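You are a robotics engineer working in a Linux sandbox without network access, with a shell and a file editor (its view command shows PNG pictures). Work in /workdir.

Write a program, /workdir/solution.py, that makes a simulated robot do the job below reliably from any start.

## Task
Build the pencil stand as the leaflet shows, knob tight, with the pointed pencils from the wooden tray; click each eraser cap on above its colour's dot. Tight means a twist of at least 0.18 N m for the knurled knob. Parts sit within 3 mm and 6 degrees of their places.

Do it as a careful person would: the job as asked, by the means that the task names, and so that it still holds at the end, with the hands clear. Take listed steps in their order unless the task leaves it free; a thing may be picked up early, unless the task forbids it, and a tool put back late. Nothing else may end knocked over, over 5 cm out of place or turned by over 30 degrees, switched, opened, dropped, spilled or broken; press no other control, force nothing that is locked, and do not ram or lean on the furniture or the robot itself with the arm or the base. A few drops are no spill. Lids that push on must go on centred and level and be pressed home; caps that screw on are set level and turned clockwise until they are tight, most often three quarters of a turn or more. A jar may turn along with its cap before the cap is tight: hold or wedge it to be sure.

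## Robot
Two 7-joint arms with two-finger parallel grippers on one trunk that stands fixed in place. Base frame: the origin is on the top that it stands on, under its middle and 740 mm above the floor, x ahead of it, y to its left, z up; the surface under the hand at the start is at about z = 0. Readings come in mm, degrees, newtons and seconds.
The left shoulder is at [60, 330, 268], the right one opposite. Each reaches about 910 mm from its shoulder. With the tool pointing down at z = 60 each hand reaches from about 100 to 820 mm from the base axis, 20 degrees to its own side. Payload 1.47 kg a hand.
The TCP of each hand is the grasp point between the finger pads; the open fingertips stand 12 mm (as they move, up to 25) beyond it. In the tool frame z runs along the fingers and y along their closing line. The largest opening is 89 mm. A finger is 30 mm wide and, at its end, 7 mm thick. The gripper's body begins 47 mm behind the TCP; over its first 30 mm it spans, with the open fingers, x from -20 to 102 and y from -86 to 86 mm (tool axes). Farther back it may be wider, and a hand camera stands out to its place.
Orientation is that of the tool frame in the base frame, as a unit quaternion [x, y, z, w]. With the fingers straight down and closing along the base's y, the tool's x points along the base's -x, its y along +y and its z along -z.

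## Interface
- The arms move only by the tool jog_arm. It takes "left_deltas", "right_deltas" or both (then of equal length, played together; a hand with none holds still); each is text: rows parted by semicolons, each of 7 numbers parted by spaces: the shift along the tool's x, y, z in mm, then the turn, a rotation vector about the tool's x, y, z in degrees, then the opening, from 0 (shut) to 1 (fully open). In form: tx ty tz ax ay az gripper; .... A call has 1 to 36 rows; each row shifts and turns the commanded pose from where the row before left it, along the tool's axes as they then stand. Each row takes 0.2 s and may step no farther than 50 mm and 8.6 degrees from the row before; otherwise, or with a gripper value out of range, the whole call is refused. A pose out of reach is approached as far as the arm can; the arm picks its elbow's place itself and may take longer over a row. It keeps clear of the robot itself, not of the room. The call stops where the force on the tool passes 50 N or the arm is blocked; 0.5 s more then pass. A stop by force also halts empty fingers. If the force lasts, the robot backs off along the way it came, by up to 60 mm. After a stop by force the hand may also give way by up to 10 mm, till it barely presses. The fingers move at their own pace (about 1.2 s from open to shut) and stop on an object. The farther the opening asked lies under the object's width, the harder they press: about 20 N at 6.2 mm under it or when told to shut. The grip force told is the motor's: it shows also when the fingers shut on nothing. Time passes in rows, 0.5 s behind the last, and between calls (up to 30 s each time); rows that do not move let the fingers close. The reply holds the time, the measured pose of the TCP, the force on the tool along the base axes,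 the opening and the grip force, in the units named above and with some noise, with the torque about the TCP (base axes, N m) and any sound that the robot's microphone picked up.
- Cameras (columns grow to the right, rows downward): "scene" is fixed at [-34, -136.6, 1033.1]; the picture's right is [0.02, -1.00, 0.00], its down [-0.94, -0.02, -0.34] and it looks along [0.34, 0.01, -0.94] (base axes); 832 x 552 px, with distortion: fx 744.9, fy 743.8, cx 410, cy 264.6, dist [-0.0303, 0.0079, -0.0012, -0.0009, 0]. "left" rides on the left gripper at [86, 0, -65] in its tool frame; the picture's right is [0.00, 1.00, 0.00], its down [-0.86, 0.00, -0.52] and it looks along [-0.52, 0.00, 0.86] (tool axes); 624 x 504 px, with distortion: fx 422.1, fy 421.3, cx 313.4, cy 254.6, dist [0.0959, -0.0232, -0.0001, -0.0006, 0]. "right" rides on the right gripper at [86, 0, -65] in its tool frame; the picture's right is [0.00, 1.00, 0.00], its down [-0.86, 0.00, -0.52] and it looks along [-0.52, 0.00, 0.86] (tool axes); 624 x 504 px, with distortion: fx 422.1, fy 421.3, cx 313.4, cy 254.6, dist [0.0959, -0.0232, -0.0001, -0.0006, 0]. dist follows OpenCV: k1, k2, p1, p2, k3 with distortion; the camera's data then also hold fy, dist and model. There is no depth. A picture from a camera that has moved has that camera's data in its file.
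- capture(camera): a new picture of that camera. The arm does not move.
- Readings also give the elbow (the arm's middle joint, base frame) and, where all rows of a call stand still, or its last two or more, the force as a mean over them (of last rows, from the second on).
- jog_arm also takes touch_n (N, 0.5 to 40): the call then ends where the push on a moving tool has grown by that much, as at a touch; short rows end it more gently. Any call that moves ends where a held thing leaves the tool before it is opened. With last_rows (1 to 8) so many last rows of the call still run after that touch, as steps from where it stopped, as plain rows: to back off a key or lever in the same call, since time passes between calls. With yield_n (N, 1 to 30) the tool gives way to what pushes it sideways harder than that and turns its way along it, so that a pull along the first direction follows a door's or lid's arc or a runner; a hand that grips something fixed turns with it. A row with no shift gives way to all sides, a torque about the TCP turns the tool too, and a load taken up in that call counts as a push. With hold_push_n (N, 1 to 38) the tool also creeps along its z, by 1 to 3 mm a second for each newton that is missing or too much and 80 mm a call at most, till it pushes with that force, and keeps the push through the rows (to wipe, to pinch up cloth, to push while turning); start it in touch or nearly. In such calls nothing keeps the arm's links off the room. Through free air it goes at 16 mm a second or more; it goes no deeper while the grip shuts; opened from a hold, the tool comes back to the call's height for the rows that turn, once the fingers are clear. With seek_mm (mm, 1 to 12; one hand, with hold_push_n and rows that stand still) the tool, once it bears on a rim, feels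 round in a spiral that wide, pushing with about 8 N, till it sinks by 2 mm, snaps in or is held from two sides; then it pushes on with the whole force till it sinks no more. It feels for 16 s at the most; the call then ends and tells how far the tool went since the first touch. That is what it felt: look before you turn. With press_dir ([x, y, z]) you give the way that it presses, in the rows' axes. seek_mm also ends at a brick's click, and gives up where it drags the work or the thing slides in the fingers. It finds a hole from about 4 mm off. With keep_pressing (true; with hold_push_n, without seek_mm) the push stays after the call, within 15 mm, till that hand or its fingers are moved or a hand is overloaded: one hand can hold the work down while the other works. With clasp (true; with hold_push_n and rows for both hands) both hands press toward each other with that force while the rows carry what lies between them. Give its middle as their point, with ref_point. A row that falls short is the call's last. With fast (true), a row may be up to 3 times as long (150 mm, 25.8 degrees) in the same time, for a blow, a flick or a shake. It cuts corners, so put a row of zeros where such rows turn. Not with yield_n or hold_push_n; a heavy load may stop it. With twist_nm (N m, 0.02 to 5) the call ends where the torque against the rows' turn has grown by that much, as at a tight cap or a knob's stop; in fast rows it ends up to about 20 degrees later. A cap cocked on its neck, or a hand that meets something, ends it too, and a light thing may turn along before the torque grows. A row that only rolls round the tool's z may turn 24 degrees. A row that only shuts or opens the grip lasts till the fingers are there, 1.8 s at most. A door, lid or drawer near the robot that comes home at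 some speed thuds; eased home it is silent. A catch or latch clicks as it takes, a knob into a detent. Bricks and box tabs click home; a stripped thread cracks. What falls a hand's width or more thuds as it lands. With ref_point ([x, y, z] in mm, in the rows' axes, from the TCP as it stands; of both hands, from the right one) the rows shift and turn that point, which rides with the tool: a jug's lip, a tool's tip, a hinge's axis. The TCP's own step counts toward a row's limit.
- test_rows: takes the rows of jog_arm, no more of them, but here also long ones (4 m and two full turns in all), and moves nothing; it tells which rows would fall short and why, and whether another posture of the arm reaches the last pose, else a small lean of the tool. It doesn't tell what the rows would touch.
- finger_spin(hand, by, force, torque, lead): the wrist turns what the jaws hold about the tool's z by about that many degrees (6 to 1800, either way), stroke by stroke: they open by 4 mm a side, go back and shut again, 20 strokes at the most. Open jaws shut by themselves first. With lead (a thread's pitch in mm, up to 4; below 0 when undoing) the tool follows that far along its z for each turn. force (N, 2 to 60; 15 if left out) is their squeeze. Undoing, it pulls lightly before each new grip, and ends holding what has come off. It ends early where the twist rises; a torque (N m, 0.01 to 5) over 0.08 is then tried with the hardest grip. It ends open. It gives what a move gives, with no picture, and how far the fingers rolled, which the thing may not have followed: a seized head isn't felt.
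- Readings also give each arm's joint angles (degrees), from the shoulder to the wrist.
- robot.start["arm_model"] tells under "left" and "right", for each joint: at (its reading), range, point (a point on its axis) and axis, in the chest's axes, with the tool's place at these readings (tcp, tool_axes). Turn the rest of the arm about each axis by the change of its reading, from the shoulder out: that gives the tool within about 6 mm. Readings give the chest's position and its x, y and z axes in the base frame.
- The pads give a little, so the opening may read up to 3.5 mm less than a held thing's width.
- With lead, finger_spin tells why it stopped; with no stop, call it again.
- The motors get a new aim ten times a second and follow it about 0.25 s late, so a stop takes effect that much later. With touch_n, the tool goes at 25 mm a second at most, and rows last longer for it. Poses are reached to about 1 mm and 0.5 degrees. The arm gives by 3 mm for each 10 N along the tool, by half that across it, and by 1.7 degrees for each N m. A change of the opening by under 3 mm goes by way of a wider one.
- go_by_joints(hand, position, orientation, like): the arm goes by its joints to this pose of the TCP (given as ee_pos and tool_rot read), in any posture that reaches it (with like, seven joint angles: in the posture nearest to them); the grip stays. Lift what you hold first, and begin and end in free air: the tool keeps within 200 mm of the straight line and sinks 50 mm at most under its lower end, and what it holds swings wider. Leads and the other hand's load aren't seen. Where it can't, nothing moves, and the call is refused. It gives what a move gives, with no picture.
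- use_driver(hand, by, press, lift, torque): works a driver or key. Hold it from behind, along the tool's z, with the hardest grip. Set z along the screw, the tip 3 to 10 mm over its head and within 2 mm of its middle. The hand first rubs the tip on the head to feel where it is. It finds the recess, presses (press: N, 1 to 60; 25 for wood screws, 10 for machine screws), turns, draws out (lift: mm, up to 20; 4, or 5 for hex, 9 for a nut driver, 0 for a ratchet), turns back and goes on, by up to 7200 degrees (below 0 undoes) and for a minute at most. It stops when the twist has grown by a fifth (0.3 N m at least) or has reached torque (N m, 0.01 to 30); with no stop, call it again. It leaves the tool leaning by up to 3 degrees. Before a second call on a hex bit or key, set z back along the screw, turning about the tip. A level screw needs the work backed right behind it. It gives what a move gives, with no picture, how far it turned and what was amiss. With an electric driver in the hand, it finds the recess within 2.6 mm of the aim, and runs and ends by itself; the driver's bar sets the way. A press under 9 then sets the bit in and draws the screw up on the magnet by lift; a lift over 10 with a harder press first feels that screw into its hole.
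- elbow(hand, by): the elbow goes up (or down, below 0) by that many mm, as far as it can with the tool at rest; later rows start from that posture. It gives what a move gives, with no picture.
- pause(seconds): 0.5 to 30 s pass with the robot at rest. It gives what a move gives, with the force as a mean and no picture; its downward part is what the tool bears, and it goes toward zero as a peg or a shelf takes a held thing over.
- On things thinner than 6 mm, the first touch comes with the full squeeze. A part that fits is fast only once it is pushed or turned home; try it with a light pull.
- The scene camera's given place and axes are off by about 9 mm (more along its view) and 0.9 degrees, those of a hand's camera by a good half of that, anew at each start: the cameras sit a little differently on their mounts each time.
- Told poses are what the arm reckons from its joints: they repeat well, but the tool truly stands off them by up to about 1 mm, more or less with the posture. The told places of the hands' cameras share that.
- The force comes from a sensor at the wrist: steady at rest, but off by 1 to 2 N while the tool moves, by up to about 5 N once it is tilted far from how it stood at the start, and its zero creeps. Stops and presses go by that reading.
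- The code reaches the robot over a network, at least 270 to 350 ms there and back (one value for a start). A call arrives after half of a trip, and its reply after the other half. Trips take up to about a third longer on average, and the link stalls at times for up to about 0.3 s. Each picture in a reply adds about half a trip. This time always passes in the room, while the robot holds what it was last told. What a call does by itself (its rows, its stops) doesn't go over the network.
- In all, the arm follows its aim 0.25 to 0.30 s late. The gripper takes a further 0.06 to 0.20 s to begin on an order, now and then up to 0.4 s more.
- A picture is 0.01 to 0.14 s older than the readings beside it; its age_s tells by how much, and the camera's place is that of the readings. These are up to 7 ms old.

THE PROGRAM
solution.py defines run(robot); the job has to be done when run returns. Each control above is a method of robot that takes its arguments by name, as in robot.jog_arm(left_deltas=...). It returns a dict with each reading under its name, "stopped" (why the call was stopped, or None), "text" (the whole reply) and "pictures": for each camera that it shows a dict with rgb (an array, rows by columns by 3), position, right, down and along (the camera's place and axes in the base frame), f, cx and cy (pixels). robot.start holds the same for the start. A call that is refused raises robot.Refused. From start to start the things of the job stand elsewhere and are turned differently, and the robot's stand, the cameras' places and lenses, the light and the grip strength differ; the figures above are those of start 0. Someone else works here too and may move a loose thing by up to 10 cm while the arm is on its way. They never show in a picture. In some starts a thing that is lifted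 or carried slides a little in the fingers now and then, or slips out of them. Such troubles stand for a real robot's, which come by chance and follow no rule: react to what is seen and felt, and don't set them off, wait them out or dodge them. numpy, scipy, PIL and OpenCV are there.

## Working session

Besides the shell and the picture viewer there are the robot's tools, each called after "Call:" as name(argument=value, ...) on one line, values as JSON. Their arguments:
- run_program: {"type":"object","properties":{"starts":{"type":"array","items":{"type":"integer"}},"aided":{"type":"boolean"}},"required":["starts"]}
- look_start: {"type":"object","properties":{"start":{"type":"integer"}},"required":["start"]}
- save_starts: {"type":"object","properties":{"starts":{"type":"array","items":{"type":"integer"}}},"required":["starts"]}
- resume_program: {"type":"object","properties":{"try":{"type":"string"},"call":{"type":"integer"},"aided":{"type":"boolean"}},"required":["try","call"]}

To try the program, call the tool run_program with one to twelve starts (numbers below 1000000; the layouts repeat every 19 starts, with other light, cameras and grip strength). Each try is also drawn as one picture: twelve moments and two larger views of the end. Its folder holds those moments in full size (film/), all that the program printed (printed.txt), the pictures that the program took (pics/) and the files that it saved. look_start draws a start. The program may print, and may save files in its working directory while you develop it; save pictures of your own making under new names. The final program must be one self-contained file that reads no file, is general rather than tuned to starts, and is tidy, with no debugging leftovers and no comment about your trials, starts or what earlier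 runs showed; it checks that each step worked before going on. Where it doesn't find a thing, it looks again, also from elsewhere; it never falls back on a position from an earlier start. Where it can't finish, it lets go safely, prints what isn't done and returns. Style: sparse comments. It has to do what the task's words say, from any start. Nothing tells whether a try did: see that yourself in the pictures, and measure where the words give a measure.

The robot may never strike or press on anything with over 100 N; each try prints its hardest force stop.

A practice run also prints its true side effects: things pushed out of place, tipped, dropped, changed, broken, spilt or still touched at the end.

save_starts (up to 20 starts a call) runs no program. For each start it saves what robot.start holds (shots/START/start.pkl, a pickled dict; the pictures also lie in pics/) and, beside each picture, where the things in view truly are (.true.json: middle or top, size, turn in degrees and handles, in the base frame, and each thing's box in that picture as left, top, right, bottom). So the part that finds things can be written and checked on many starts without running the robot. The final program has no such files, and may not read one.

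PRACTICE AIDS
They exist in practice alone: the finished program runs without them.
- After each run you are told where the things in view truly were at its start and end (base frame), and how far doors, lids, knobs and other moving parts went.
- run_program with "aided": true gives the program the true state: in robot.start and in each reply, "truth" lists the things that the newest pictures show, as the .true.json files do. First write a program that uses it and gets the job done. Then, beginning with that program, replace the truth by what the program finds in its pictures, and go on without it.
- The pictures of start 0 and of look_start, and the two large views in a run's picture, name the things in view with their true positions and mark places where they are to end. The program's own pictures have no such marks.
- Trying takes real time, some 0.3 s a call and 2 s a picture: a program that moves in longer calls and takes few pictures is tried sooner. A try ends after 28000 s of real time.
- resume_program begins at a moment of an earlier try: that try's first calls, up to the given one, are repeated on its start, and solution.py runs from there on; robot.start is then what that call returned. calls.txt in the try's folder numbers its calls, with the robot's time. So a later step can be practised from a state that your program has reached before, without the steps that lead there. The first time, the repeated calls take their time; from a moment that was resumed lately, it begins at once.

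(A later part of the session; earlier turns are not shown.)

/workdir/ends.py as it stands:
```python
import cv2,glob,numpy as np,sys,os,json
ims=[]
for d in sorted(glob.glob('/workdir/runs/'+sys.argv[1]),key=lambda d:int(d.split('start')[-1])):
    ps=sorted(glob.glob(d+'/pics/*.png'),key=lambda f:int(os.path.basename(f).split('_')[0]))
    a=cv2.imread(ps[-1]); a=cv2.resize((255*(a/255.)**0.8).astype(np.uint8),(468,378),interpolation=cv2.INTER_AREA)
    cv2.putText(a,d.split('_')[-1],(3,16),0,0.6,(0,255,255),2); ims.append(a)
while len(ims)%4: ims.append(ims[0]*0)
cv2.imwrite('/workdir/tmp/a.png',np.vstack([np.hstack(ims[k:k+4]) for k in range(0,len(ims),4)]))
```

View /workdir/tmp/a.png

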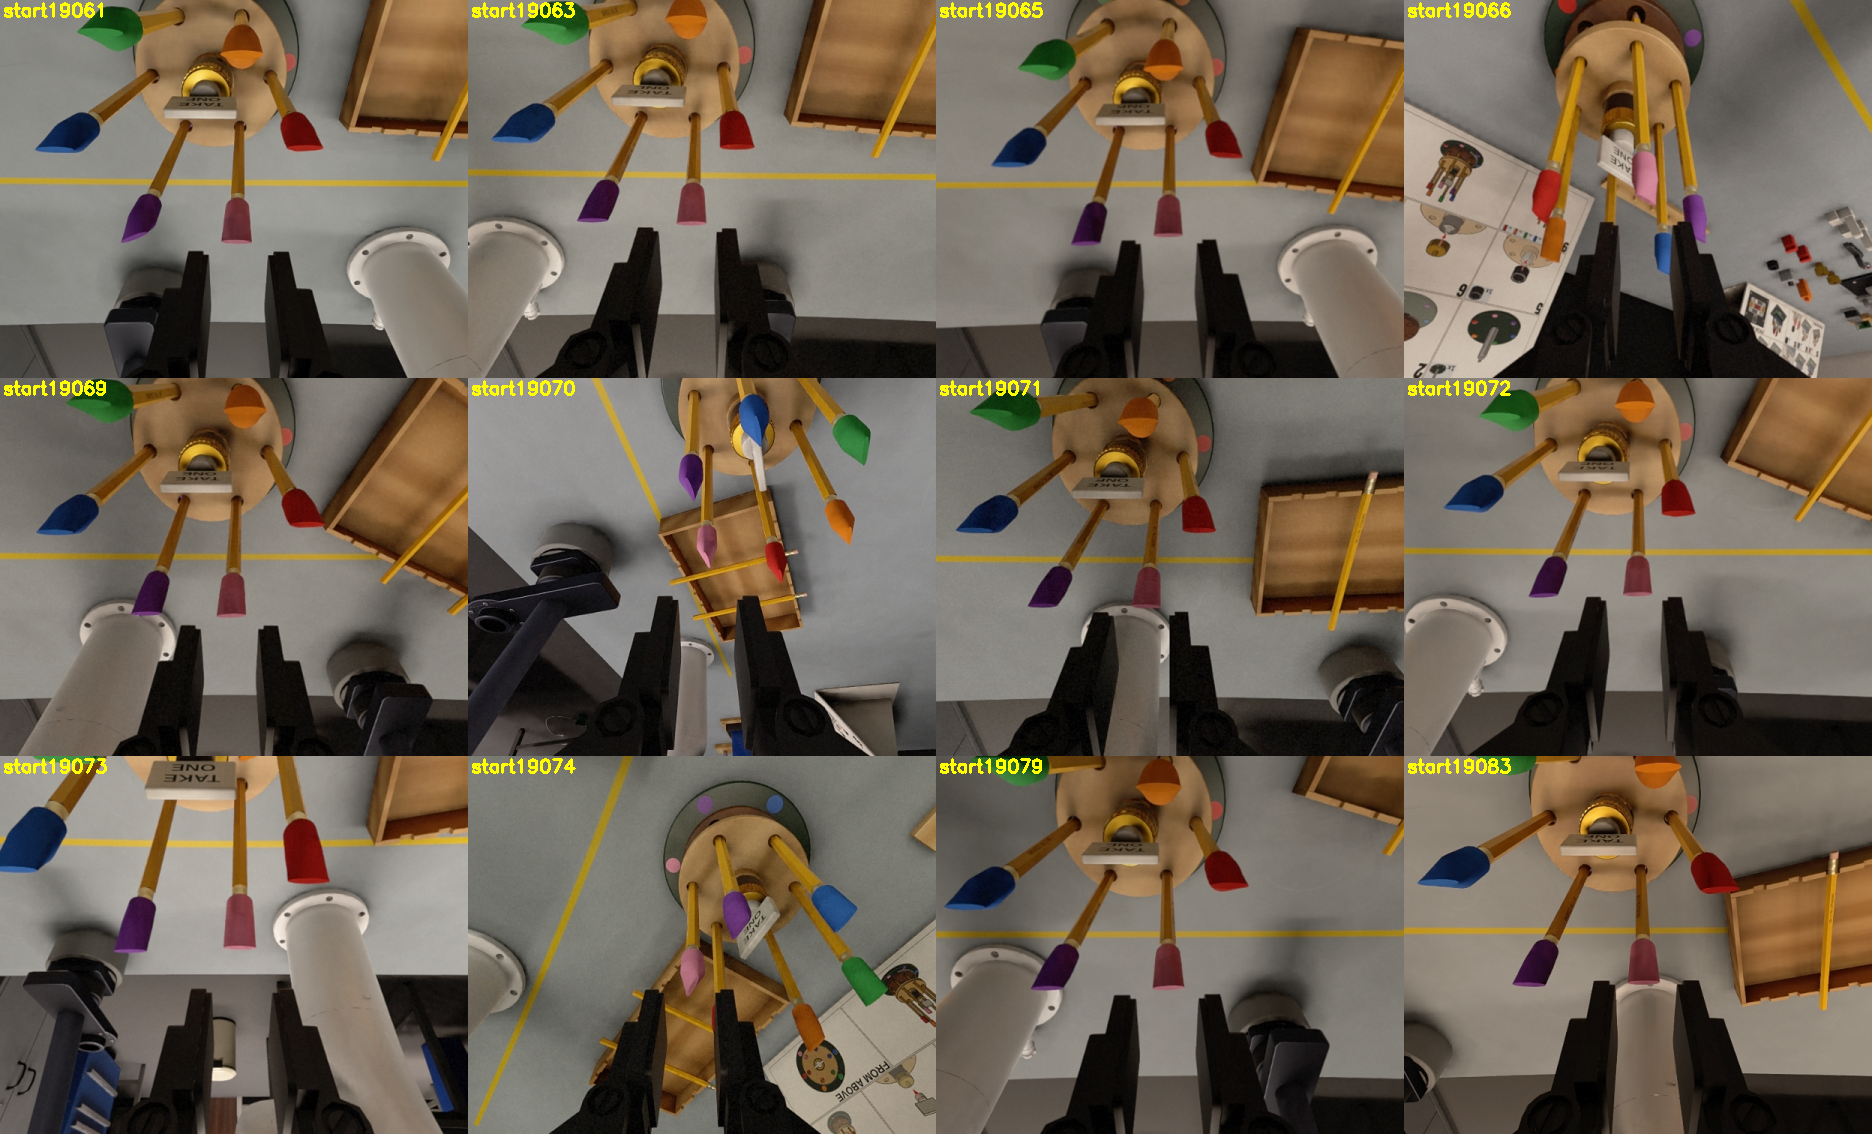

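Call:
run_program(starts=[19076,19077,19078,19081,19087,19075,19105,19098,19092,19102,38008,57013])

```text
start 19076: the program ran to its end; ended at 1311 s after 620 calls; force stops 0; side effects: none; picture: runs/062_start19076/film.png
truly, at the start (base frame, mm): socket disc middle [285.0, 70.0, 14.0], turned -90.0 degrees; brass spacer middle [513.0, 288.0, 13.0], turned 114.0 degrees; guide disc middle [285.0, 210.0, 13.0], turned -90.0 degrees; top collar middle [482.0, -28.0, 10.0], turned -11.0 degrees; pointed pencil middle [325.0, -241.0, 35.0], turned 168.0 degrees; pointed pencil middle [320.0, -272.0, 35.0], turned -12.0 degrees; pointed pencil middle [306.0, -335.0, 35.0], turned 168.0 degrees; pointed pencil middle [298.0, -366.0, 35.0], turned 168.0 degrees; pointed pencil middle [286.0, -429.0, 34.0], turned -12.0 degrees; pointed pencil middle [276.0, -459.0, 35.0], turned 168.0 degrees; knurled knob middle [394.0, 180.0, 13.0], turned 48.0 degrees; small sign middle [119.0, 205.0, 20.0], turned -41.0 degrees; eraser cap middle [528.0, 176.0, 13.0], turned 4.0 degrees; eraser cap middle [479.0, 80.0, 23.0], turned 52.0 degrees; eraser cap middle [388.0, 272.0, 13.0], turned 38.0 degrees; eraser cap middle [365.0, 24.0, 13.0], turned 30.0 degrees
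truly, at the end (base frame, mm): socket disc middle [320.0, -95.0, 28.0], turned -90.0 degrees; guide disc middle [320.0, -95.0, 81.0], turned -90.0 degrees; top collar middle [320.0, -95.0, 104.0], turned -26.0 degrees; pointed pencil middle [282.0, -115.0, 113.0], turned -30.0 degrees; pointed pencil middle [360.0, -117.0, 113.0], turned 149.0 degrees; pointed pencil middle [321.0, -139.0, 113.0], turned 120.0 degrees; pointed pencil middle [282.0, -72.0, 113.0], turned -60.0 degrees; pointed pencil middle [321.0, -50.0, 113.0], turned -75.0 degrees; pointed pencil middle [360.0, -73.0, 113.0], turned 165.0 degrees; knurled knob middle [320.0, -95.0, 126.0], turned 9.0 degrees; small sign middle [320.0, -95.0, 150.0], turned -90.0 degrees; eraser cap middle [323.0, -139.0, 210.0], turned -89.0 degrees; eraser cap middle [361.0, -118.0, 210.0], turned 89.0 degrees; eraser cap middle [361.0, -73.0, 210.0], turned -90.0 degrees; eraser cap middle [323.0, -50.0, 210.0], turned 89.0 degrees; eraser cap middle [282.0, -70.0, 210.0], turned 90.0 degrees
The pencil stand is built.

start 19077: the program ran to its end; ended at 1328 s after 621 calls; force stops 0; side effects: none; picture: runs/062_start19077/film.png
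truly, at the start (base frame, mm): socket disc middle [199.0, -188.0, 14.0], turned -85.0 degrees; brass spacer middle [268.0, -38.0, 13.0], turned 79.0 degrees; guide disc middle [39.0, -147.0, 13.0], turned 23.0 degrees; top collar middle [429.0, -321.0, 10.0], turned 108.0 degrees; pointed pencil middle [288.0, -534.0, 35.0], turned 160.0 degrees; pointed pencil middle [280.0, -565.0, 35.0], turned -20.0 degrees; pointed pencil middle [258.0, -625.0, 35.0], turned 160.0 degrees; pointed pencil middle [246.0, -655.0, 35.0], turned 160.0 degrees; pointed pencil middle [227.0, -716.0, 34.0], turned -20.0 degrees; pointed pencil middle [212.0, -745.0, 35.0], turned 160.0 degrees; knurled knob middle [364.0, 62.0, 13.0], turned 65.0 degrees; small sign middle [320.0, -44.0, 20.0], turned 57.0 degrees; eraser cap middle [543.0, -145.0, 13.0], turned -70.0 degrees; eraser cap middle [552.0, -91.0, 13.0], turned 89.0 degrees; eraser cap middle [384.0, -242.0, 13.0], turned 93.0 degrees; eraser cap middle [483.0, 64.0, 13.0], turned 98.0 degrees
truly, at the end (base frame, mm): socket disc middle [270.0, -345.0, 28.0], turned -150.0 degrees; guide disc middle [270.0, -345.0, 81.0], turned -31.0 degrees; top collar middle [270.0, -345.0, 104.0], turned 123.0 degrees; pointed pencil middle [307.0, -323.0, 113.0], turned -90.0 degrees; pointed pencil middle [307.0, -368.0, 113.0], turned 90.0 degrees; pointed pencil middle [269.0, -390.0, 113.0], turned 75.0 degrees; pointed pencil middle [270.0, -302.0, 113.0], turned -76.0 degrees; pointed pencil middle [230.0, -367.0, 113.0], turned -119.0 degrees; pointed pencil middle [231.0, -322.0, 113.0], turned 150.0 degrees; knurled knob middle [270.0, -345.0, 126.0], turned 5.0 degrees; small sign middle [270.0, -345.0, 150.0], turned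 -90.0 degrees; eraser cap middle [267.0, -390.0, 210.0], turned -89.0 degrees; eraser cap middle [306.0, -368.0, 210.0], turned 90.0 degrees; eraser cap middle [306.0, -323.0, 210.0], turned 90.0 degrees; eraser cap middle [271.0, -304.0, 210.0], turned 90.0 degrees; eraser cap middle [230.0, -321.0, 210.0], turned 89.0 degrees
The pencil stand is built.

start 19078: the program ran to its end; ended at 1275 s after 623 calls; force stops 0; side effects: none; picture: runs/062_start19078/film.png
truly, at the start (base frame, mm): socket disc middle [285.0, 270.0, 14.0], turned -90.0 degrees; brass spacer middle [454.0, -17.0, 13.0], turned -111.0 degrees; guide disc middle [324.0, 418.0, 13.0], turned -166.0 degrees; top collar middle [594.0, 411.0, 10.0], turned -92.0 degrees; pointed pencil middle [267.0, -32.0, 35.0], turned 169.0 degrees; pointed pencil middle [263.0, -64.0, 35.0], turned -11.0 degrees; pointed pencil middle [250.0, -127.0, 35.0], turned 169.0 degrees; pointed pencil middle [242.0, -158.0, 35.0], turned 169.0 degrees; pointed pencil middle [232.0, -221.0, 34.0], turned -11.0 degrees; pointed pencil middle [222.0, -251.0, 35.0], turned 169.0 degrees; knurled knob middle [397.0, -21.0, 13.0], turned 92.0 degrees; small sign middle [141.0, 110.0, 20.0], turned 171.0 degrees; eraser cap middle [422.0, 168.0, 13.0], turned 79.0 degrees; eraser cap middle [507.0, 397.0, 13.0], turned -58.0 degrees; eraser cap middle [481.0, 167.0, 13.0], turned -174.0 degrees; eraser cap middle [377.0, 279.0, 13.0], turned 106.0 degrees
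truly, at the end (base frame, mm): socket disc middle [320.0, 105.0, 28.0], turned -30.0 degrees; guide disc middle [320.0, 105.0, 81.0], turned 150.0 degrees; top collar middle [320.0, 105.0, 104.0], turned -152.0 degrees; pointed pencil middle [281.0, 81.0, 113.0], turned 73.0 degrees; pointed pencil middle [359.0, 126.0, 113.0], turned 149.0 degrees; pointed pencil middle [359.0, 84.0, 113.0], turned 135.0 degrees; pointed pencil middle [321.0, 148.0, 113.0], turned 73.0 degrees; pointed pencil middle [282.0, 126.0, 113.0], turned 89.0 degrees; pointed pencil middle [320.0, 59.0, 113.0], turned 88.0 degrees; knurled knob middle [320.0, 105.0, 126.0], turned 70.0 degrees; small sign middle [320.0, 105.0, 150.0], turned -90.0 degrees; eraser cap middle [321.0, 58.0, 210.0], turned 91.0 degrees; eraser cap middle [360.0, 84.0, 210.0], turned -89.0 degrees; eraser cap middle [361.0, 125.0, 210.0], turned -90.0 degrees; eraser cap middle [323.0, 147.0, 210.0], turned -64.0 degrees; eraser cap middle [282.0, 124.0, 210.0], turned 91.0 degrees
The pencil stand is built.

start 19081: the program ran to its end; ended at 1398 s after 664 calls; force stops 0; side effects: none; picture: runs/062_start19081/film.png
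truly, at the start (base frame, mm): socket disc middle [147.0, 143.0, 14.0], turned 82.0 degrees; brass spacer middle [265.0, 115.0, 13.0], turned -177.0 degrees; guide disc middle [182.0, 369.0, 13.0], turned 179.0 degrees; top collar middle [568.0, 385.0, 10.0], turned 119.0 degrees; pointed pencil middle [213.0, -168.0, 35.0], turned -150.0 degrees; pointed pencil middle [231.0, -195.0, 35.0], turned 30.0 degrees; pointed pencil middle [262.0, -251.0, 35.0], turned -150.0 degrees; pointed pencil middle [277.0, -279.0, 35.0], turned -150.0 degrees; pointed pencil middle [311.0, -333.0, 34.0], turned 30.0 degrees; pointed pencil middle [323.0, -363.0, 35.0], turned -150.0 degrees; knurled knob middle [421.0, 165.0, 13.0], turned -10.0 degrees; small sign middle [287.0, 315.0, 20.0], turned 146.0 degrees; eraser cap middle [461.0, -130.0, 13.0], turned -139.0 degrees; eraser cap middle [543.0, 262.0, 13.0], turned 47.0 degrees; eraser cap middle [517.0, -146.0, 13.0], turned 23.0 degrees; eraser cap middle [505.0, 3.0, 13.0], turned -134.0 degrees
truly, at the end (base frame, mm): socket disc middle [320.0, 5.0, 28.0], turned 90.0 degrees; guide disc middle [320.0, 5.0, 81.0], turned 90.0 degrees; top collar middle [320.0, 5.0, 104.0], turned 74.0 degrees; pointed pencil middle [281.0, -18.0, 113.0], turned 30.0 degrees; pointed pencil middle [318.0, -39.0, 113.0], turned 120.0 degrees; pointed pencil middle [282.0, 25.0, 113.0], turned 120.0 degrees; pointed pencil middle [359.0, 25.0, 113.0], turned 180.0 degrees; pointed pencil middle [319.0, 48.0, 113.0], turned -1.0 degrees; pointed pencil middle [357.0, -17.0, 113.0], turned 164.0 degrees; knurled knob middle [320.0, 5.0, 126.0], turned -67.0 degrees; small sign middle [320.0, 5.0, 150.0], turned 90.0 degrees;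 eraser cap middle [316.0, -39.0, 210.0], turned -90.0 degrees; eraser cap middle [355.0, -17.0, 210.0], turned 88.0 degrees; eraser cap middle [360.0, 23.0, 210.0], turned 90.0 degrees; eraser cap middle [319.0, 46.0, 210.0], turned -91.0 degrees; eraser cap middle [282.0, 23.0, 210.0], turned 90.0 degrees
The pencil stand is built.

start 19087: the program ran to its end; ended at 1339 s after 627 calls; force stops 0; side effects: none; picture: runs/062_start19087/film.png
truly, at the start (base frame, mm): socket disc middle [217.0, 369.0, 14.0], turned -9.0 degrees; brass spacer middle [466.0, 614.0, 13.0], turned 3.0 degrees; guide disc middle [62.0, 539.0, 13.0], turned -82.0 degrees; top collar middle [595.0, 447.0, 10.0], turned 132.0 degrees; pointed pencil middle [335.0, 46.0, 35.0], turned 170.0 degrees; pointed pencil middle [331.0, 14.0, 35.0], turned -10.0 degrees; pointed pencil middle [319.0, -49.0, 35.0], turned 170.0 degrees; pointed pencil middle [312.0, -80.0, 35.0], turned 170.0 degrees; pointed pencil middle [303.0, -143.0, 34.0], turned -10.0 degrees; pointed pencil middle [293.0, -174.0, 35.0], turned 170.0 degrees; knurled knob middle [551.0, 533.0, 13.0], turned 98.0 degrees; small sign middle [408.0, 172.0, 20.0], turned 170.0 degrees; eraser cap middle [490.0, 414.0, 13.0], turned 79.0 degrees; eraser cap middle [466.0, 547.0, 13.0], turned -173.0 degrees; eraser cap middle [307.0, 452.0, 13.0], turned 56.0 degrees; eraser cap middle [309.0, 501.0, 13.0], turned -34.0 degrees
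truly, at the end (base frame, mm): socket disc middle [270.0, 205.0, 28.0], turned -90.0 degrees; brass spacer middle [270.0, 205.0, 55.0], turned -57.0 degrees; guide disc middle [270.0, 205.0, 81.0], turned 150.0 degrees; top collar middle [270.0, 205.0, 104.0], turned 42.0 degrees; pointed pencil middle [269.0, 162.0, 113.0], turned 135.0 degrees; pointed pencil middle [307.0, 226.0, 113.0], turned 149.0 degrees; pointed pencil middle [271.0, 250.0, 113.0], turned 165.0 degrees; pointed pencil middle [231.0, 228.0, 113.0], turned 120.0 degrees; pointed pencil middle [307.0, 183.0, 113.0], turned 150.0 degrees; pointed pencil middle [231.0, 185.0, 113.0], turned 120.0 degrees; knurled knob middle [270.0, 205.0, 126.0], turned 28.0 degrees; small sign middle [270.0, 205.0, 150.0], turned -90.0 degrees; eraser cap middle [268.0, 164.0, 210.0], turned -86.0 degrees; eraser cap middle [306.0, 184.0, 210.0], turned 92.0 degrees; eraser cap middle [306.0, 225.0, 210.0], turned 91.0 degrees; eraser cap middle [273.0, 252.0, 210.0], turned -88.0 degrees
The pencil stand is built.

start 19075: the program ran to its end; ended at 1549 s after 737 calls; force stops 0; side effects: none; picture: runs/062_start19075/film.png
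truly, at the start (base frame, mm): socket disc middle [290.0, 159.0, 14.0], turned -3.0 degrees; brass spacer middle [535.0, 395.0, 13.0], turned 163.0 degrees; guide disc middle [281.0, 317.0, 13.0], turned -90.0 degrees; top collar middle [406.0, 208.0, 10.0], turned 20.0 degrees; pointed pencil middle [354.0, -188.0, 35.0], turned 171.0 degrees; pointed pencil middle [351.0, -220.0, 35.0], turned -9.0 degrees; pointed pencil middle [340.0, -283.0, 35.0], turned 171.0 degrees; pointed pencil middle [334.0, -314.0, 35.0], turned 171.0 degrees; pointed pencil middle [326.0, -378.0, 34.0], turned -9.0 degrees; pointed pencil middle [317.0, -409.0, 35.0], turned 171.0 degrees; knurled knob middle [413.0, 144.0, 13.0], turned -99.0 degrees; small sign middle [375.0, 364.0, 20.0], turned -2.0 degrees; eraser cap middle [178.0, 289.0, 13.0], turned 116.0 degrees; eraser cap middle [444.0, 332.0, 13.0], turned -69.0 degrees; eraser cap middle [436.0, 17.0, 13.0], turned 171.0 degrees; eraser cap middle [561.0, 313.0, 13.0], turned 144.0 degrees
truly, at the end (base frame, mm): socket disc middle [320.0, 5.0, 28.0], turned 30.0 degrees; brass spacer middle [320.0, 5.0, 55.0], turned 100.0 degrees; guide disc middle [320.0, 5.0, 81.0], turned -90.0 degrees; top collar middle [320.0, 5.0, 104.0], turned 5.0 degrees; pointed pencil middle [322.0, -39.0, 113.0], turned 121.0 degrees; pointed pencil middle [358.0, -15.0, 113.0], turned 164.0 degrees; pointed pencil middle [282.0, 25.0, 113.0], turned 107.0 degrees; pointed pencil middle [359.0, 27.0, 113.0], turned 179.0 degrees; pointed pencil middle [282.0, -16.0, 113.0], turned 15.0 degrees; pointed pencil middle [319.0, 50.0, 113.0], turned -1.0 degrees; knurled knob middle [320.0, 5.0, 126.0], turned -140.0 degrees; small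 sign middle [320.0, 5.0, 150.0], turned -90.0 degrees; eraser cap middle [324.0, -38.0, 210.0], turned 90.0 degrees; eraser cap middle [359.0, -14.0, 210.0], turned -88.0 degrees; eraser cap middle [361.0, 26.0, 210.0], turned 91.0 degrees; eraser cap middle [319.0, 51.0, 210.0], turned 91.0 degrees
The pencil stand is built.

start 19105: the program ran to its end; ended at 1525 s after 746 calls; force stops 0; side effects: none; picture: runs/062_start19105/film.png
truly, at the start (base frame, mm): socket disc middle [290.0, 61.0, 14.0], turned -89.0 degrees; brass spacer middle [482.0, -96.0, 13.0], turned 153.0 degrees; guide disc middle [110.0, 144.0, 13.0], turned -82.0 degrees; top collar middle [564.0, 222.0, 10.0], turned 84.0 degrees; pointed pencil middle [266.0, -294.0, 35.0], turned -161.0 degrees; pointed pencil middle [279.0, -324.0, 35.0], turned 19.0 degrees; pointed pencil middle [299.0, -384.0, 35.0], turned -161.0 degrees; pointed pencil middle [308.0, -415.0, 35.0], turned -161.0 degrees; pointed pencil middle [331.0, -475.0, 34.0], turned 19.0 degrees; pointed pencil middle [338.0, -506.0, 35.0], turned -161.0 degrees; knurled knob middle [355.0, 170.0, 13.0], turned 102.0 degrees; small sign middle [560.0, 328.0, 20.0], turned 102.0 degrees; eraser cap middle [429.0, -158.0, 13.0], turned 116.0 degrees; eraser cap middle [285.0, 156.0, 13.0], turned -168.0 degrees; eraser cap middle [546.0, 146.0, 13.0], turned -75.0 degrees; eraser cap middle [360.0, -221.0, 13.0], turned 170.0 degrees
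truly, at the end (base frame, mm): socket disc middle [320.0, -95.0, 28.0], turned -90.0 degrees; guide disc middle [320.0, -95.0, 81.0], turned -30.0 degrees; top collar middle [320.0, -95.0, 104.0], turned 39.0 degrees; pointed pencil middle [320.0, -50.0, 113.0], turned -78.0 degrees; pointed pencil middle [282.0, -72.0, 113.0], turned -61.0 degrees; pointed pencil middle [356.0, -73.0, 113.0], turned 166.0 degrees; pointed pencil middle [360.0, -117.0, 113.0], turned 133.0 degrees; pointed pencil middle [322.0, -139.0, 113.0], turned 120.0 degrees; pointed pencil middle [283.0, -118.0, 113.0], turned 0.0 degrees; knurled knob middle [320.0, -95.0, 126.0], turned 48.0 degrees; small sign middle [320.0, -95.0, 150.0], turned 90.0 degrees; eraser cap middle [323.0, -140.0, 210.0], turned 91.0 degrees; eraser cap middle [362.0, -116.0, 210.0], turned -90.0 degrees; eraser cap middle [355.0, -73.0, 210.0], turned -89.0 degrees; eraser cap middle [319.0, -48.0, 210.0], turned -89.0 degrees; eraser cap middle [281.0, -70.0, 210.0], turned -92.0 degrees
The pencil stand is built.

start 19098: the program ran to its end; ended at 1287 s after 623 calls; force stops 0; side effects: none; picture: runs/062_start19098/film.png
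truly, at the start (base frame, mm): socket disc middle [292.0, 375.0, 14.0], turned 177.0 degrees; brass spacer middle [284.0, 282.0, 13.0], turned 16.0 degrees; guide disc middle [71.0, 459.0, 13.0], turned 108.0 degrees; top collar middle [507.0, 497.0, 10.0], turned 122.0 degrees; pointed pencil middle [346.0, -29.0, 35.0], turned 164.0 degrees; pointed pencil middle [340.0, -60.0, 35.0], turned -16.0 degrees; pointed pencil middle [321.0, -121.0, 35.0], turned 164.0 degrees; pointed pencil middle [311.0, -152.0, 35.0], turned 164.0 degrees; pointed pencil middle [295.0, -214.0, 34.0], turned -16.0 degrees; pointed pencil middle [283.0, -243.0, 35.0], turned 164.0 degrees; knurled knob middle [583.0, 420.0, 13.0], turned 160.0 degrees; small sign middle [247.0, 520.0, 20.0], turned 103.0 degrees; eraser cap middle [315.0, 511.0, 13.0], turned 56.0 degrees; eraser cap middle [456.0, 325.0, 13.0], turned 49.0 degrees; eraser cap middle [384.0, 395.0, 13.0], turned -109.0 degrees; eraser cap middle [527.0, 453.0, 13.0], turned -83.0 degrees
truly, at the end (base frame, mm): socket disc middle [270.0, 155.0, 28.0], turned 150.0 degrees; guide disc middle [270.0, 155.0, 81.0], turned -30.0 degrees; top collar middle [270.0, 155.0, 104.0], turned 107.0 degrees; pointed pencil middle [270.0, 201.0, 113.0], turned 150.0 degrees; pointed pencil middle [269.0, 110.0, 113.0], turned 59.0 degrees; pointed pencil middle [307.0, 177.0, 113.0], turned 150.0 degrees; pointed pencil middle [232.0, 176.0, 113.0], turned 104.0 degrees; pointed pencil middle [233.0, 132.0, 113.0], turned 120.0 degrees; pointed pencil middle [307.0, 131.0, 113.0], turned 121.0 degrees; knurled knob middle [270.0, 155.0, 126.0], turned -14.0 degrees; small sign middle [270.0, 155.0, 150.0], turned -90.0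 degrees; eraser cap middle [269.0, 108.0, 210.0], turned 91.0 degrees; eraser cap middle [307.0, 130.0, 210.0], turned 92.0 degrees; eraser cap middle [306.0, 177.0, 210.0], turned -90.0 degrees; eraser cap middle [270.0, 203.0, 210.0], turned -91.0 degrees; eraser cap middle [233.0, 175.0, 210.0], turned 93.0 degrees
The pencil stand is built.

start 19092: the program ran to its end; ended at 1234 s after 607 calls; force stops 0; side effects: none; picture: runs/062_start19092/film.png
truly, at the start (base frame, mm): socket disc middle [307.0, -42.0, 14.0], turned -90.0 degrees; brass spacer middle [414.0, -54.0, 13.0], turned 155.0 degrees; top collar middle [659.0, 58.0, 10.0], turned 155.0 degrees; pointed pencil middle [282.0, -362.0, 35.0], turned -171.0 degrees; pointed pencil middle [289.0, -394.0, 35.0], turned 9.0 degrees; pointed pencil middle [299.0, -457.0, 35.0], turned -171.0 degrees; pointed pencil middle [303.0, -489.0, 35.0], turned -171.0 degrees; pointed pencil middle [315.0, -551.0, 34.0], turned 9.0 degrees; pointed pencil middle [316.0, -584.0, 35.0], turned -171.0 degrees; knurled knob middle [461.0, 203.0, 13.0], turned -84.0 degrees; small sign middle [339.0, 128.0, 20.0], turned 71.0 degrees; eraser cap middle [551.0, 29.0, 13.0], turned 17.0 degrees; eraser cap middle [399.0, 79.0, 13.0], turned 35.0 degrees; eraser cap middle [513.0, -298.0, 13.0], turned 45.0 degrees; eraser cap middle [543.0, 174.0, 13.0], turned -87.0 degrees; eraser cap middle [445.0, -254.0, 13.0], turned 95.0 degrees
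truly, at the end (base frame, mm): socket disc middle [320.0, -195.0, 28.0], turned -90.0 degrees; guide disc middle [320.0, -195.0, 81.0], turned -90.0 degrees; top collar middle [320.0, -195.0, 104.0], turned 50.0 degrees; pointed pencil middle [281.0, -216.0, 113.0], turned 89.0 degrees; pointed pencil middle [359.0, -172.0, 113.0], turned 135.0 degrees; pointed pencil middle [319.0, -152.0, 113.0], turned -75.0 degrees; pointed pencil middle [360.0, -217.0, 113.0], turned 121.0 degrees; pointed pencil middle [319.0, -239.0, 113.0], turned 120.0 degrees; knurled knob middle [320.0, -195.0, 126.0], turned -147.0 degrees; small sign middle [320.0, -195.0, 150.0], turned 90.0 degrees; eraser cap middle [317.0, -239.0, 210.0], turned -90.0 degrees; eraser cap middle [362.0, -217.0, 210.0], turned -89.0 degrees; eraser cap middle [361.0, -171.0, 210.0], turned 90.0 degrees; eraser cap middle [319.0, -153.0, 210.0], turned 90.0 degrees; eraser cap middle [285.0, -173.0, 210.0], turned -89.0 degrees; eraser cap middle [281.0, -215.0, 210.0], turned 89.0 degrees
The pencil stand is built.

start 19102: the program ran to its end; ended at 1221 s after 612 calls; force stops 0; side effects: none; picture: runs/062_start19102/film.png
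truly, at the start (base frame, mm): socket disc middle [123.0, -194.0, 14.0], turned 87.0 degrees; brass spacer middle [408.0, -491.0, 13.0], turned -102.0 degrees; guide disc middle [286.0, 0.0, 13.0], turned 6.0 degrees; pointed pencil middle [177.0, -449.0, 35.0], turned -166.0 degrees; pointed pencil middle [187.0, -479.0, 35.0], turned 14.0 degrees; pointed pencil middle [202.0, -542.0, 35.0], turned -166.0 degrees; pointed pencil middle [208.0, -573.0, 35.0], turned -166.0 degrees; pointed pencil middle [226.0, -635.0, 34.0], turned 14.0 degrees; pointed pencil middle [229.0, -667.0, 35.0], turned -166.0 degrees; knurled knob middle [396.0, 52.0, 13.0], turned 33.0 degrees; small sign middle [473.0, 146.0, 20.0], turned 148.0 degrees; eraser cap middle [504.0, -408.0, 13.0], turned -84.0 degrees; eraser cap middle [332.0, -186.0, 13.0], turned -162.0 degrees; eraser cap middle [261.0, -144.0, 13.0], turned 177.0 degrees; eraser cap middle [406.0, -85.0, 13.0], turned -60.0 degrees; eraser cap middle [437.0, -232.0, 13.0], turned 54.0 degrees
truly, at the end (base frame, mm): socket disc middle [320.0, -295.0, 28.0], turned 30.0 degrees; brass spacer middle [320.0, -295.0, 55.0], turned -57.0 degrees; guide disc middle [320.0, -295.0, 81.0], turned -30.0 degrees; top collar middle [320.0, -295.0, 104.0], turned 149.0 degrees; pointed pencil middle [282.0, -319.0, 113.0], turned 76.0 degrees; pointed pencil middle [283.0, -271.0, 113.0], turned -60.0 degrees; pointed pencil middle [358.0, -275.0, 113.0], turned -165.0 degrees; pointed pencil middle [359.0, -318.0, 113.0], turned 179.0 degrees; pointed pencil middle [320.0, -252.0, 113.0], turned -120.0 degrees; pointed pencil middle [320.0, -340.0, 113.0], turned 121.0 degrees; knurled knob middle [320.0, -295.0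, 126.0], turned -20.0 degrees; small sign middle [320.0, -295.0, 150.0], turned -90.0 degrees; eraser cap middle [320.0, -342.0, 210.0], turned -89.0 degrees; eraser cap middle [359.0, -319.0, 210.0], turned 92.0 degrees; eraser cap middle [356.0, -276.0, 210.0], turned 91.0 degrees; eraser cap middle [319.0, -253.0, 210.0], turned 91.0 degrees
The pencil stand is built.

start 38008: the program ran to its end; ended at 1438 s after 689 calls; force stops 0; side effects: none; picture: runs/062_start38008/film.png
truly, at the start (base frame, mm): socket disc middle [295.0, 57.0, 14.0], turned -88.0 degrees; brass spacer middle [180.0, -89.0, 13.0], turned 112.0 degrees; guide disc middle [292.0, 259.0, 13.0], turned -96.0 degrees; top collar middle [628.0, 189.0, 10.0], turned -173.0 degrees; pointed pencil middle [273.0, -250.0, 35.0], turned 171.0 degrees; pointed pencil middle [270.0, -282.0, 35.0], turned -9.0 degrees; pointed pencil middle [260.0, -345.0, 35.0], turned 171.0 degrees; pointed pencil middle [254.0, -376.0, 35.0], turned 171.0 degrees; pointed pencil middle [246.0, -440.0, 34.0], turned -9.0 degrees; pointed pencil middle [238.0, -471.0, 35.0], turned 171.0 degrees; knurled knob middle [486.0, -133.0, 13.0], turned -154.0 degrees; small sign middle [131.0, 189.0, 20.0], turned 68.0 degrees; eraser cap middle [546.0, 181.0, 13.0], turned 109.0 degrees; eraser cap middle [413.0, 139.0, 13.0], turned -155.0 degrees; eraser cap middle [528.0, 287.0, 13.0], turned -127.0 degrees; eraser cap middle [436.0, -10.0, 13.0], turned 24.0 degrees
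truly, at the end (base frame, mm): socket disc middle [320.0, -95.0, 28.0], turned -150.0 degrees; guide disc middle [320.0, -95.0, 81.0], turned -150.0 degrees; top collar middle [320.0, -95.0, 104.0], turned 38.0 degrees; pointed pencil middle [360.0, -118.0, 113.0], turned 148.0 degrees; pointed pencil middle [319.0, -52.0, 113.0], turned -75.0 degrees; pointed pencil middle [282.0, -72.0, 113.0], turned -61.0 degrees; pointed pencil middle [322.0, -139.0, 113.0], turned 119.0 degrees; pointed pencil middle [359.0, -73.0, 113.0], turned 165.0 degrees; pointed pencil middle [283.0, -116.0, 113.0], turned -31.0 degrees; knurled knob middle [320.0, -95.0, 126.0], turned -167.0 degrees; small sign middle [320.0, -95.0, 150.0], turned 90.0 degrees; eraser cap middle [324.0, -138.0, 210.0], turned 89.0 degrees; eraser cap middle [362.0, -119.0, 210.0], turned 91.0 degrees; eraser cap middle [361.0, -74.0, 210.0], turned -90.0 degrees; eraser cap middle [318.0, -55.0, 210.0], turned 91.0 degrees; eraser cap middle [281.0, -70.0, 210.0], turned 88.0 degrees
The pencil stand is built.

start 57013: the program ran to its end; ended at 1268 s after 615 calls; force stops 0; side effects: none; picture: runs/062_start57013/film.png
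truly, at the start (base frame, mm): socket disc middle [203.0, 314.0, 14.0], turned -97.0 degrees; brass spacer middle [407.0, 118.0, 13.0], turned 125.0 degrees; guide disc middle [227.0, 495.0, 13.0], turned -98.0 degrees; top collar middle [345.0, 410.0, 10.0], turned 90.0 degrees; pointed pencil middle [213.0, 0.0, 35.0], turned -175.0 degrees; pointed pencil middle [217.0, -32.0, 35.0], turned 5.0 degrees; pointed pencil middle [222.0, -95.0, 35.0], turned -175.0 degrees; pointed pencil middle [223.0, -127.0, 35.0], turned -175.0 degrees; pointed pencil middle [231.0, -191.0, 34.0], turned 5.0 degrees; pointed pencil middle [229.0, -223.0, 35.0], turned -175.0 degrees; knurled knob middle [346.0, 17.0, 13.0], turned -89.0 degrees; small sign middle [340.0, 343.0, 20.0], turned 157.0 degrees; eraser cap middle [379.0, 494.0, 13.0], turned 50.0 degrees; eraser cap middle [317.0, 454.0, 13.0], turned -131.0 degrees; eraser cap middle [565.0, 428.0, 13.0], turned 126.0 degrees; eraser cap middle [403.0, 536.0, 13.0], turned 65.0 degrees
truly, at the end (base frame, mm): socket disc middle [270.0, 155.0, 28.0], turned -150.0 degrees; guide disc middle [270.0, 155.0, 81.0], turned 150.0 degrees; top collar middle [270.0, 155.0, 104.0], turned -30.0 degrees; pointed pencil middle [269.0, 112.0, 113.0], turned 120.0 degrees; pointed pencil middle [231.0, 135.0, 113.0], turned 118.0 degrees; pointed pencil middle [307.0, 133.0, 113.0], turned 134.0 degrees; pointed pencil middle [269.0, 200.0, 113.0], turned 149.0 degrees; pointed pencil middle [233.0, 179.0, 113.0], turned 119.0 degrees; pointed pencil middle [306.0, 177.0, 113.0], turned 151.0 degrees; knurled knob middle [270.0, 155.0, 126.0], turned -112.0 degrees; small sign middle [270.0, 155.0, 150.0], turned 90.0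 degrees; eraser cap middle [269.0, 113.0, 210.0], turned 91.0 degrees; eraser cap middle [305.0, 134.0, 210.0], turned -89.0 degrees; eraser cap middle [305.0, 177.0, 210.0], turned 91.0 degrees; eraser cap middle [267.0, 201.0, 210.0], turned 89.0 degrees; eraser cap middle [233.0, 182.0, 210.0], turned -90.0 degrees
The pencil stand is built.
```

```bash
cd /workdir && python3 ends.py '062*'; cp tmp/a.png tmp/ends062.png; cat > tmp/seq.py <<'EOF'
import sys,glob,os,json,numpy as np
# compact call pattern between captures, to locate recoveries
for d in sorted(glob.glob('/workdir/runs/06[12]*')):
    c=[l.split()[-1] for l in open(d+'/calls.txt')]
    print(d[-10:],len(c),'captures',c.count('capture'),'spins',c.count('finger_spin'))
EOF
python3 tmp/seq.py
```

```text
start19061 636 captures 118 spins 3
start19063 634 captures 122 spins 3
start19065 644 captures 120 spins 3
start19066 651 captures 120 spins 3
start19069 642 captures 121 spins 3
start19070 608 captures 118 spins 3
start19071 614 captures 117 spins 3
start19072 619 captures 118 spins 3
start19073 650 captures 126 spins 3
start19074 698 captures 126 spins 3
start19079 624 captures 118 spins 3
start19083 631 captures 120 spins 3
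start19075 737 captures 138 spins 3
start19076 620 captures 117 spins 3
start19077 621 captures 119 spins 3
start19078 623 captures 120 spins 3
start19081 664 captures 122 spins 3
start19087 627 captures 119 spins 3
start19092 607 captures 117 spins 3
start19098 623 captures 117 spins 3
start19102 612 captures 118 spins 3
start19105 746 captures 136 spins 3
start38008 689 captures 128 spins 3
start57013 615 captures 118 spins 3
```

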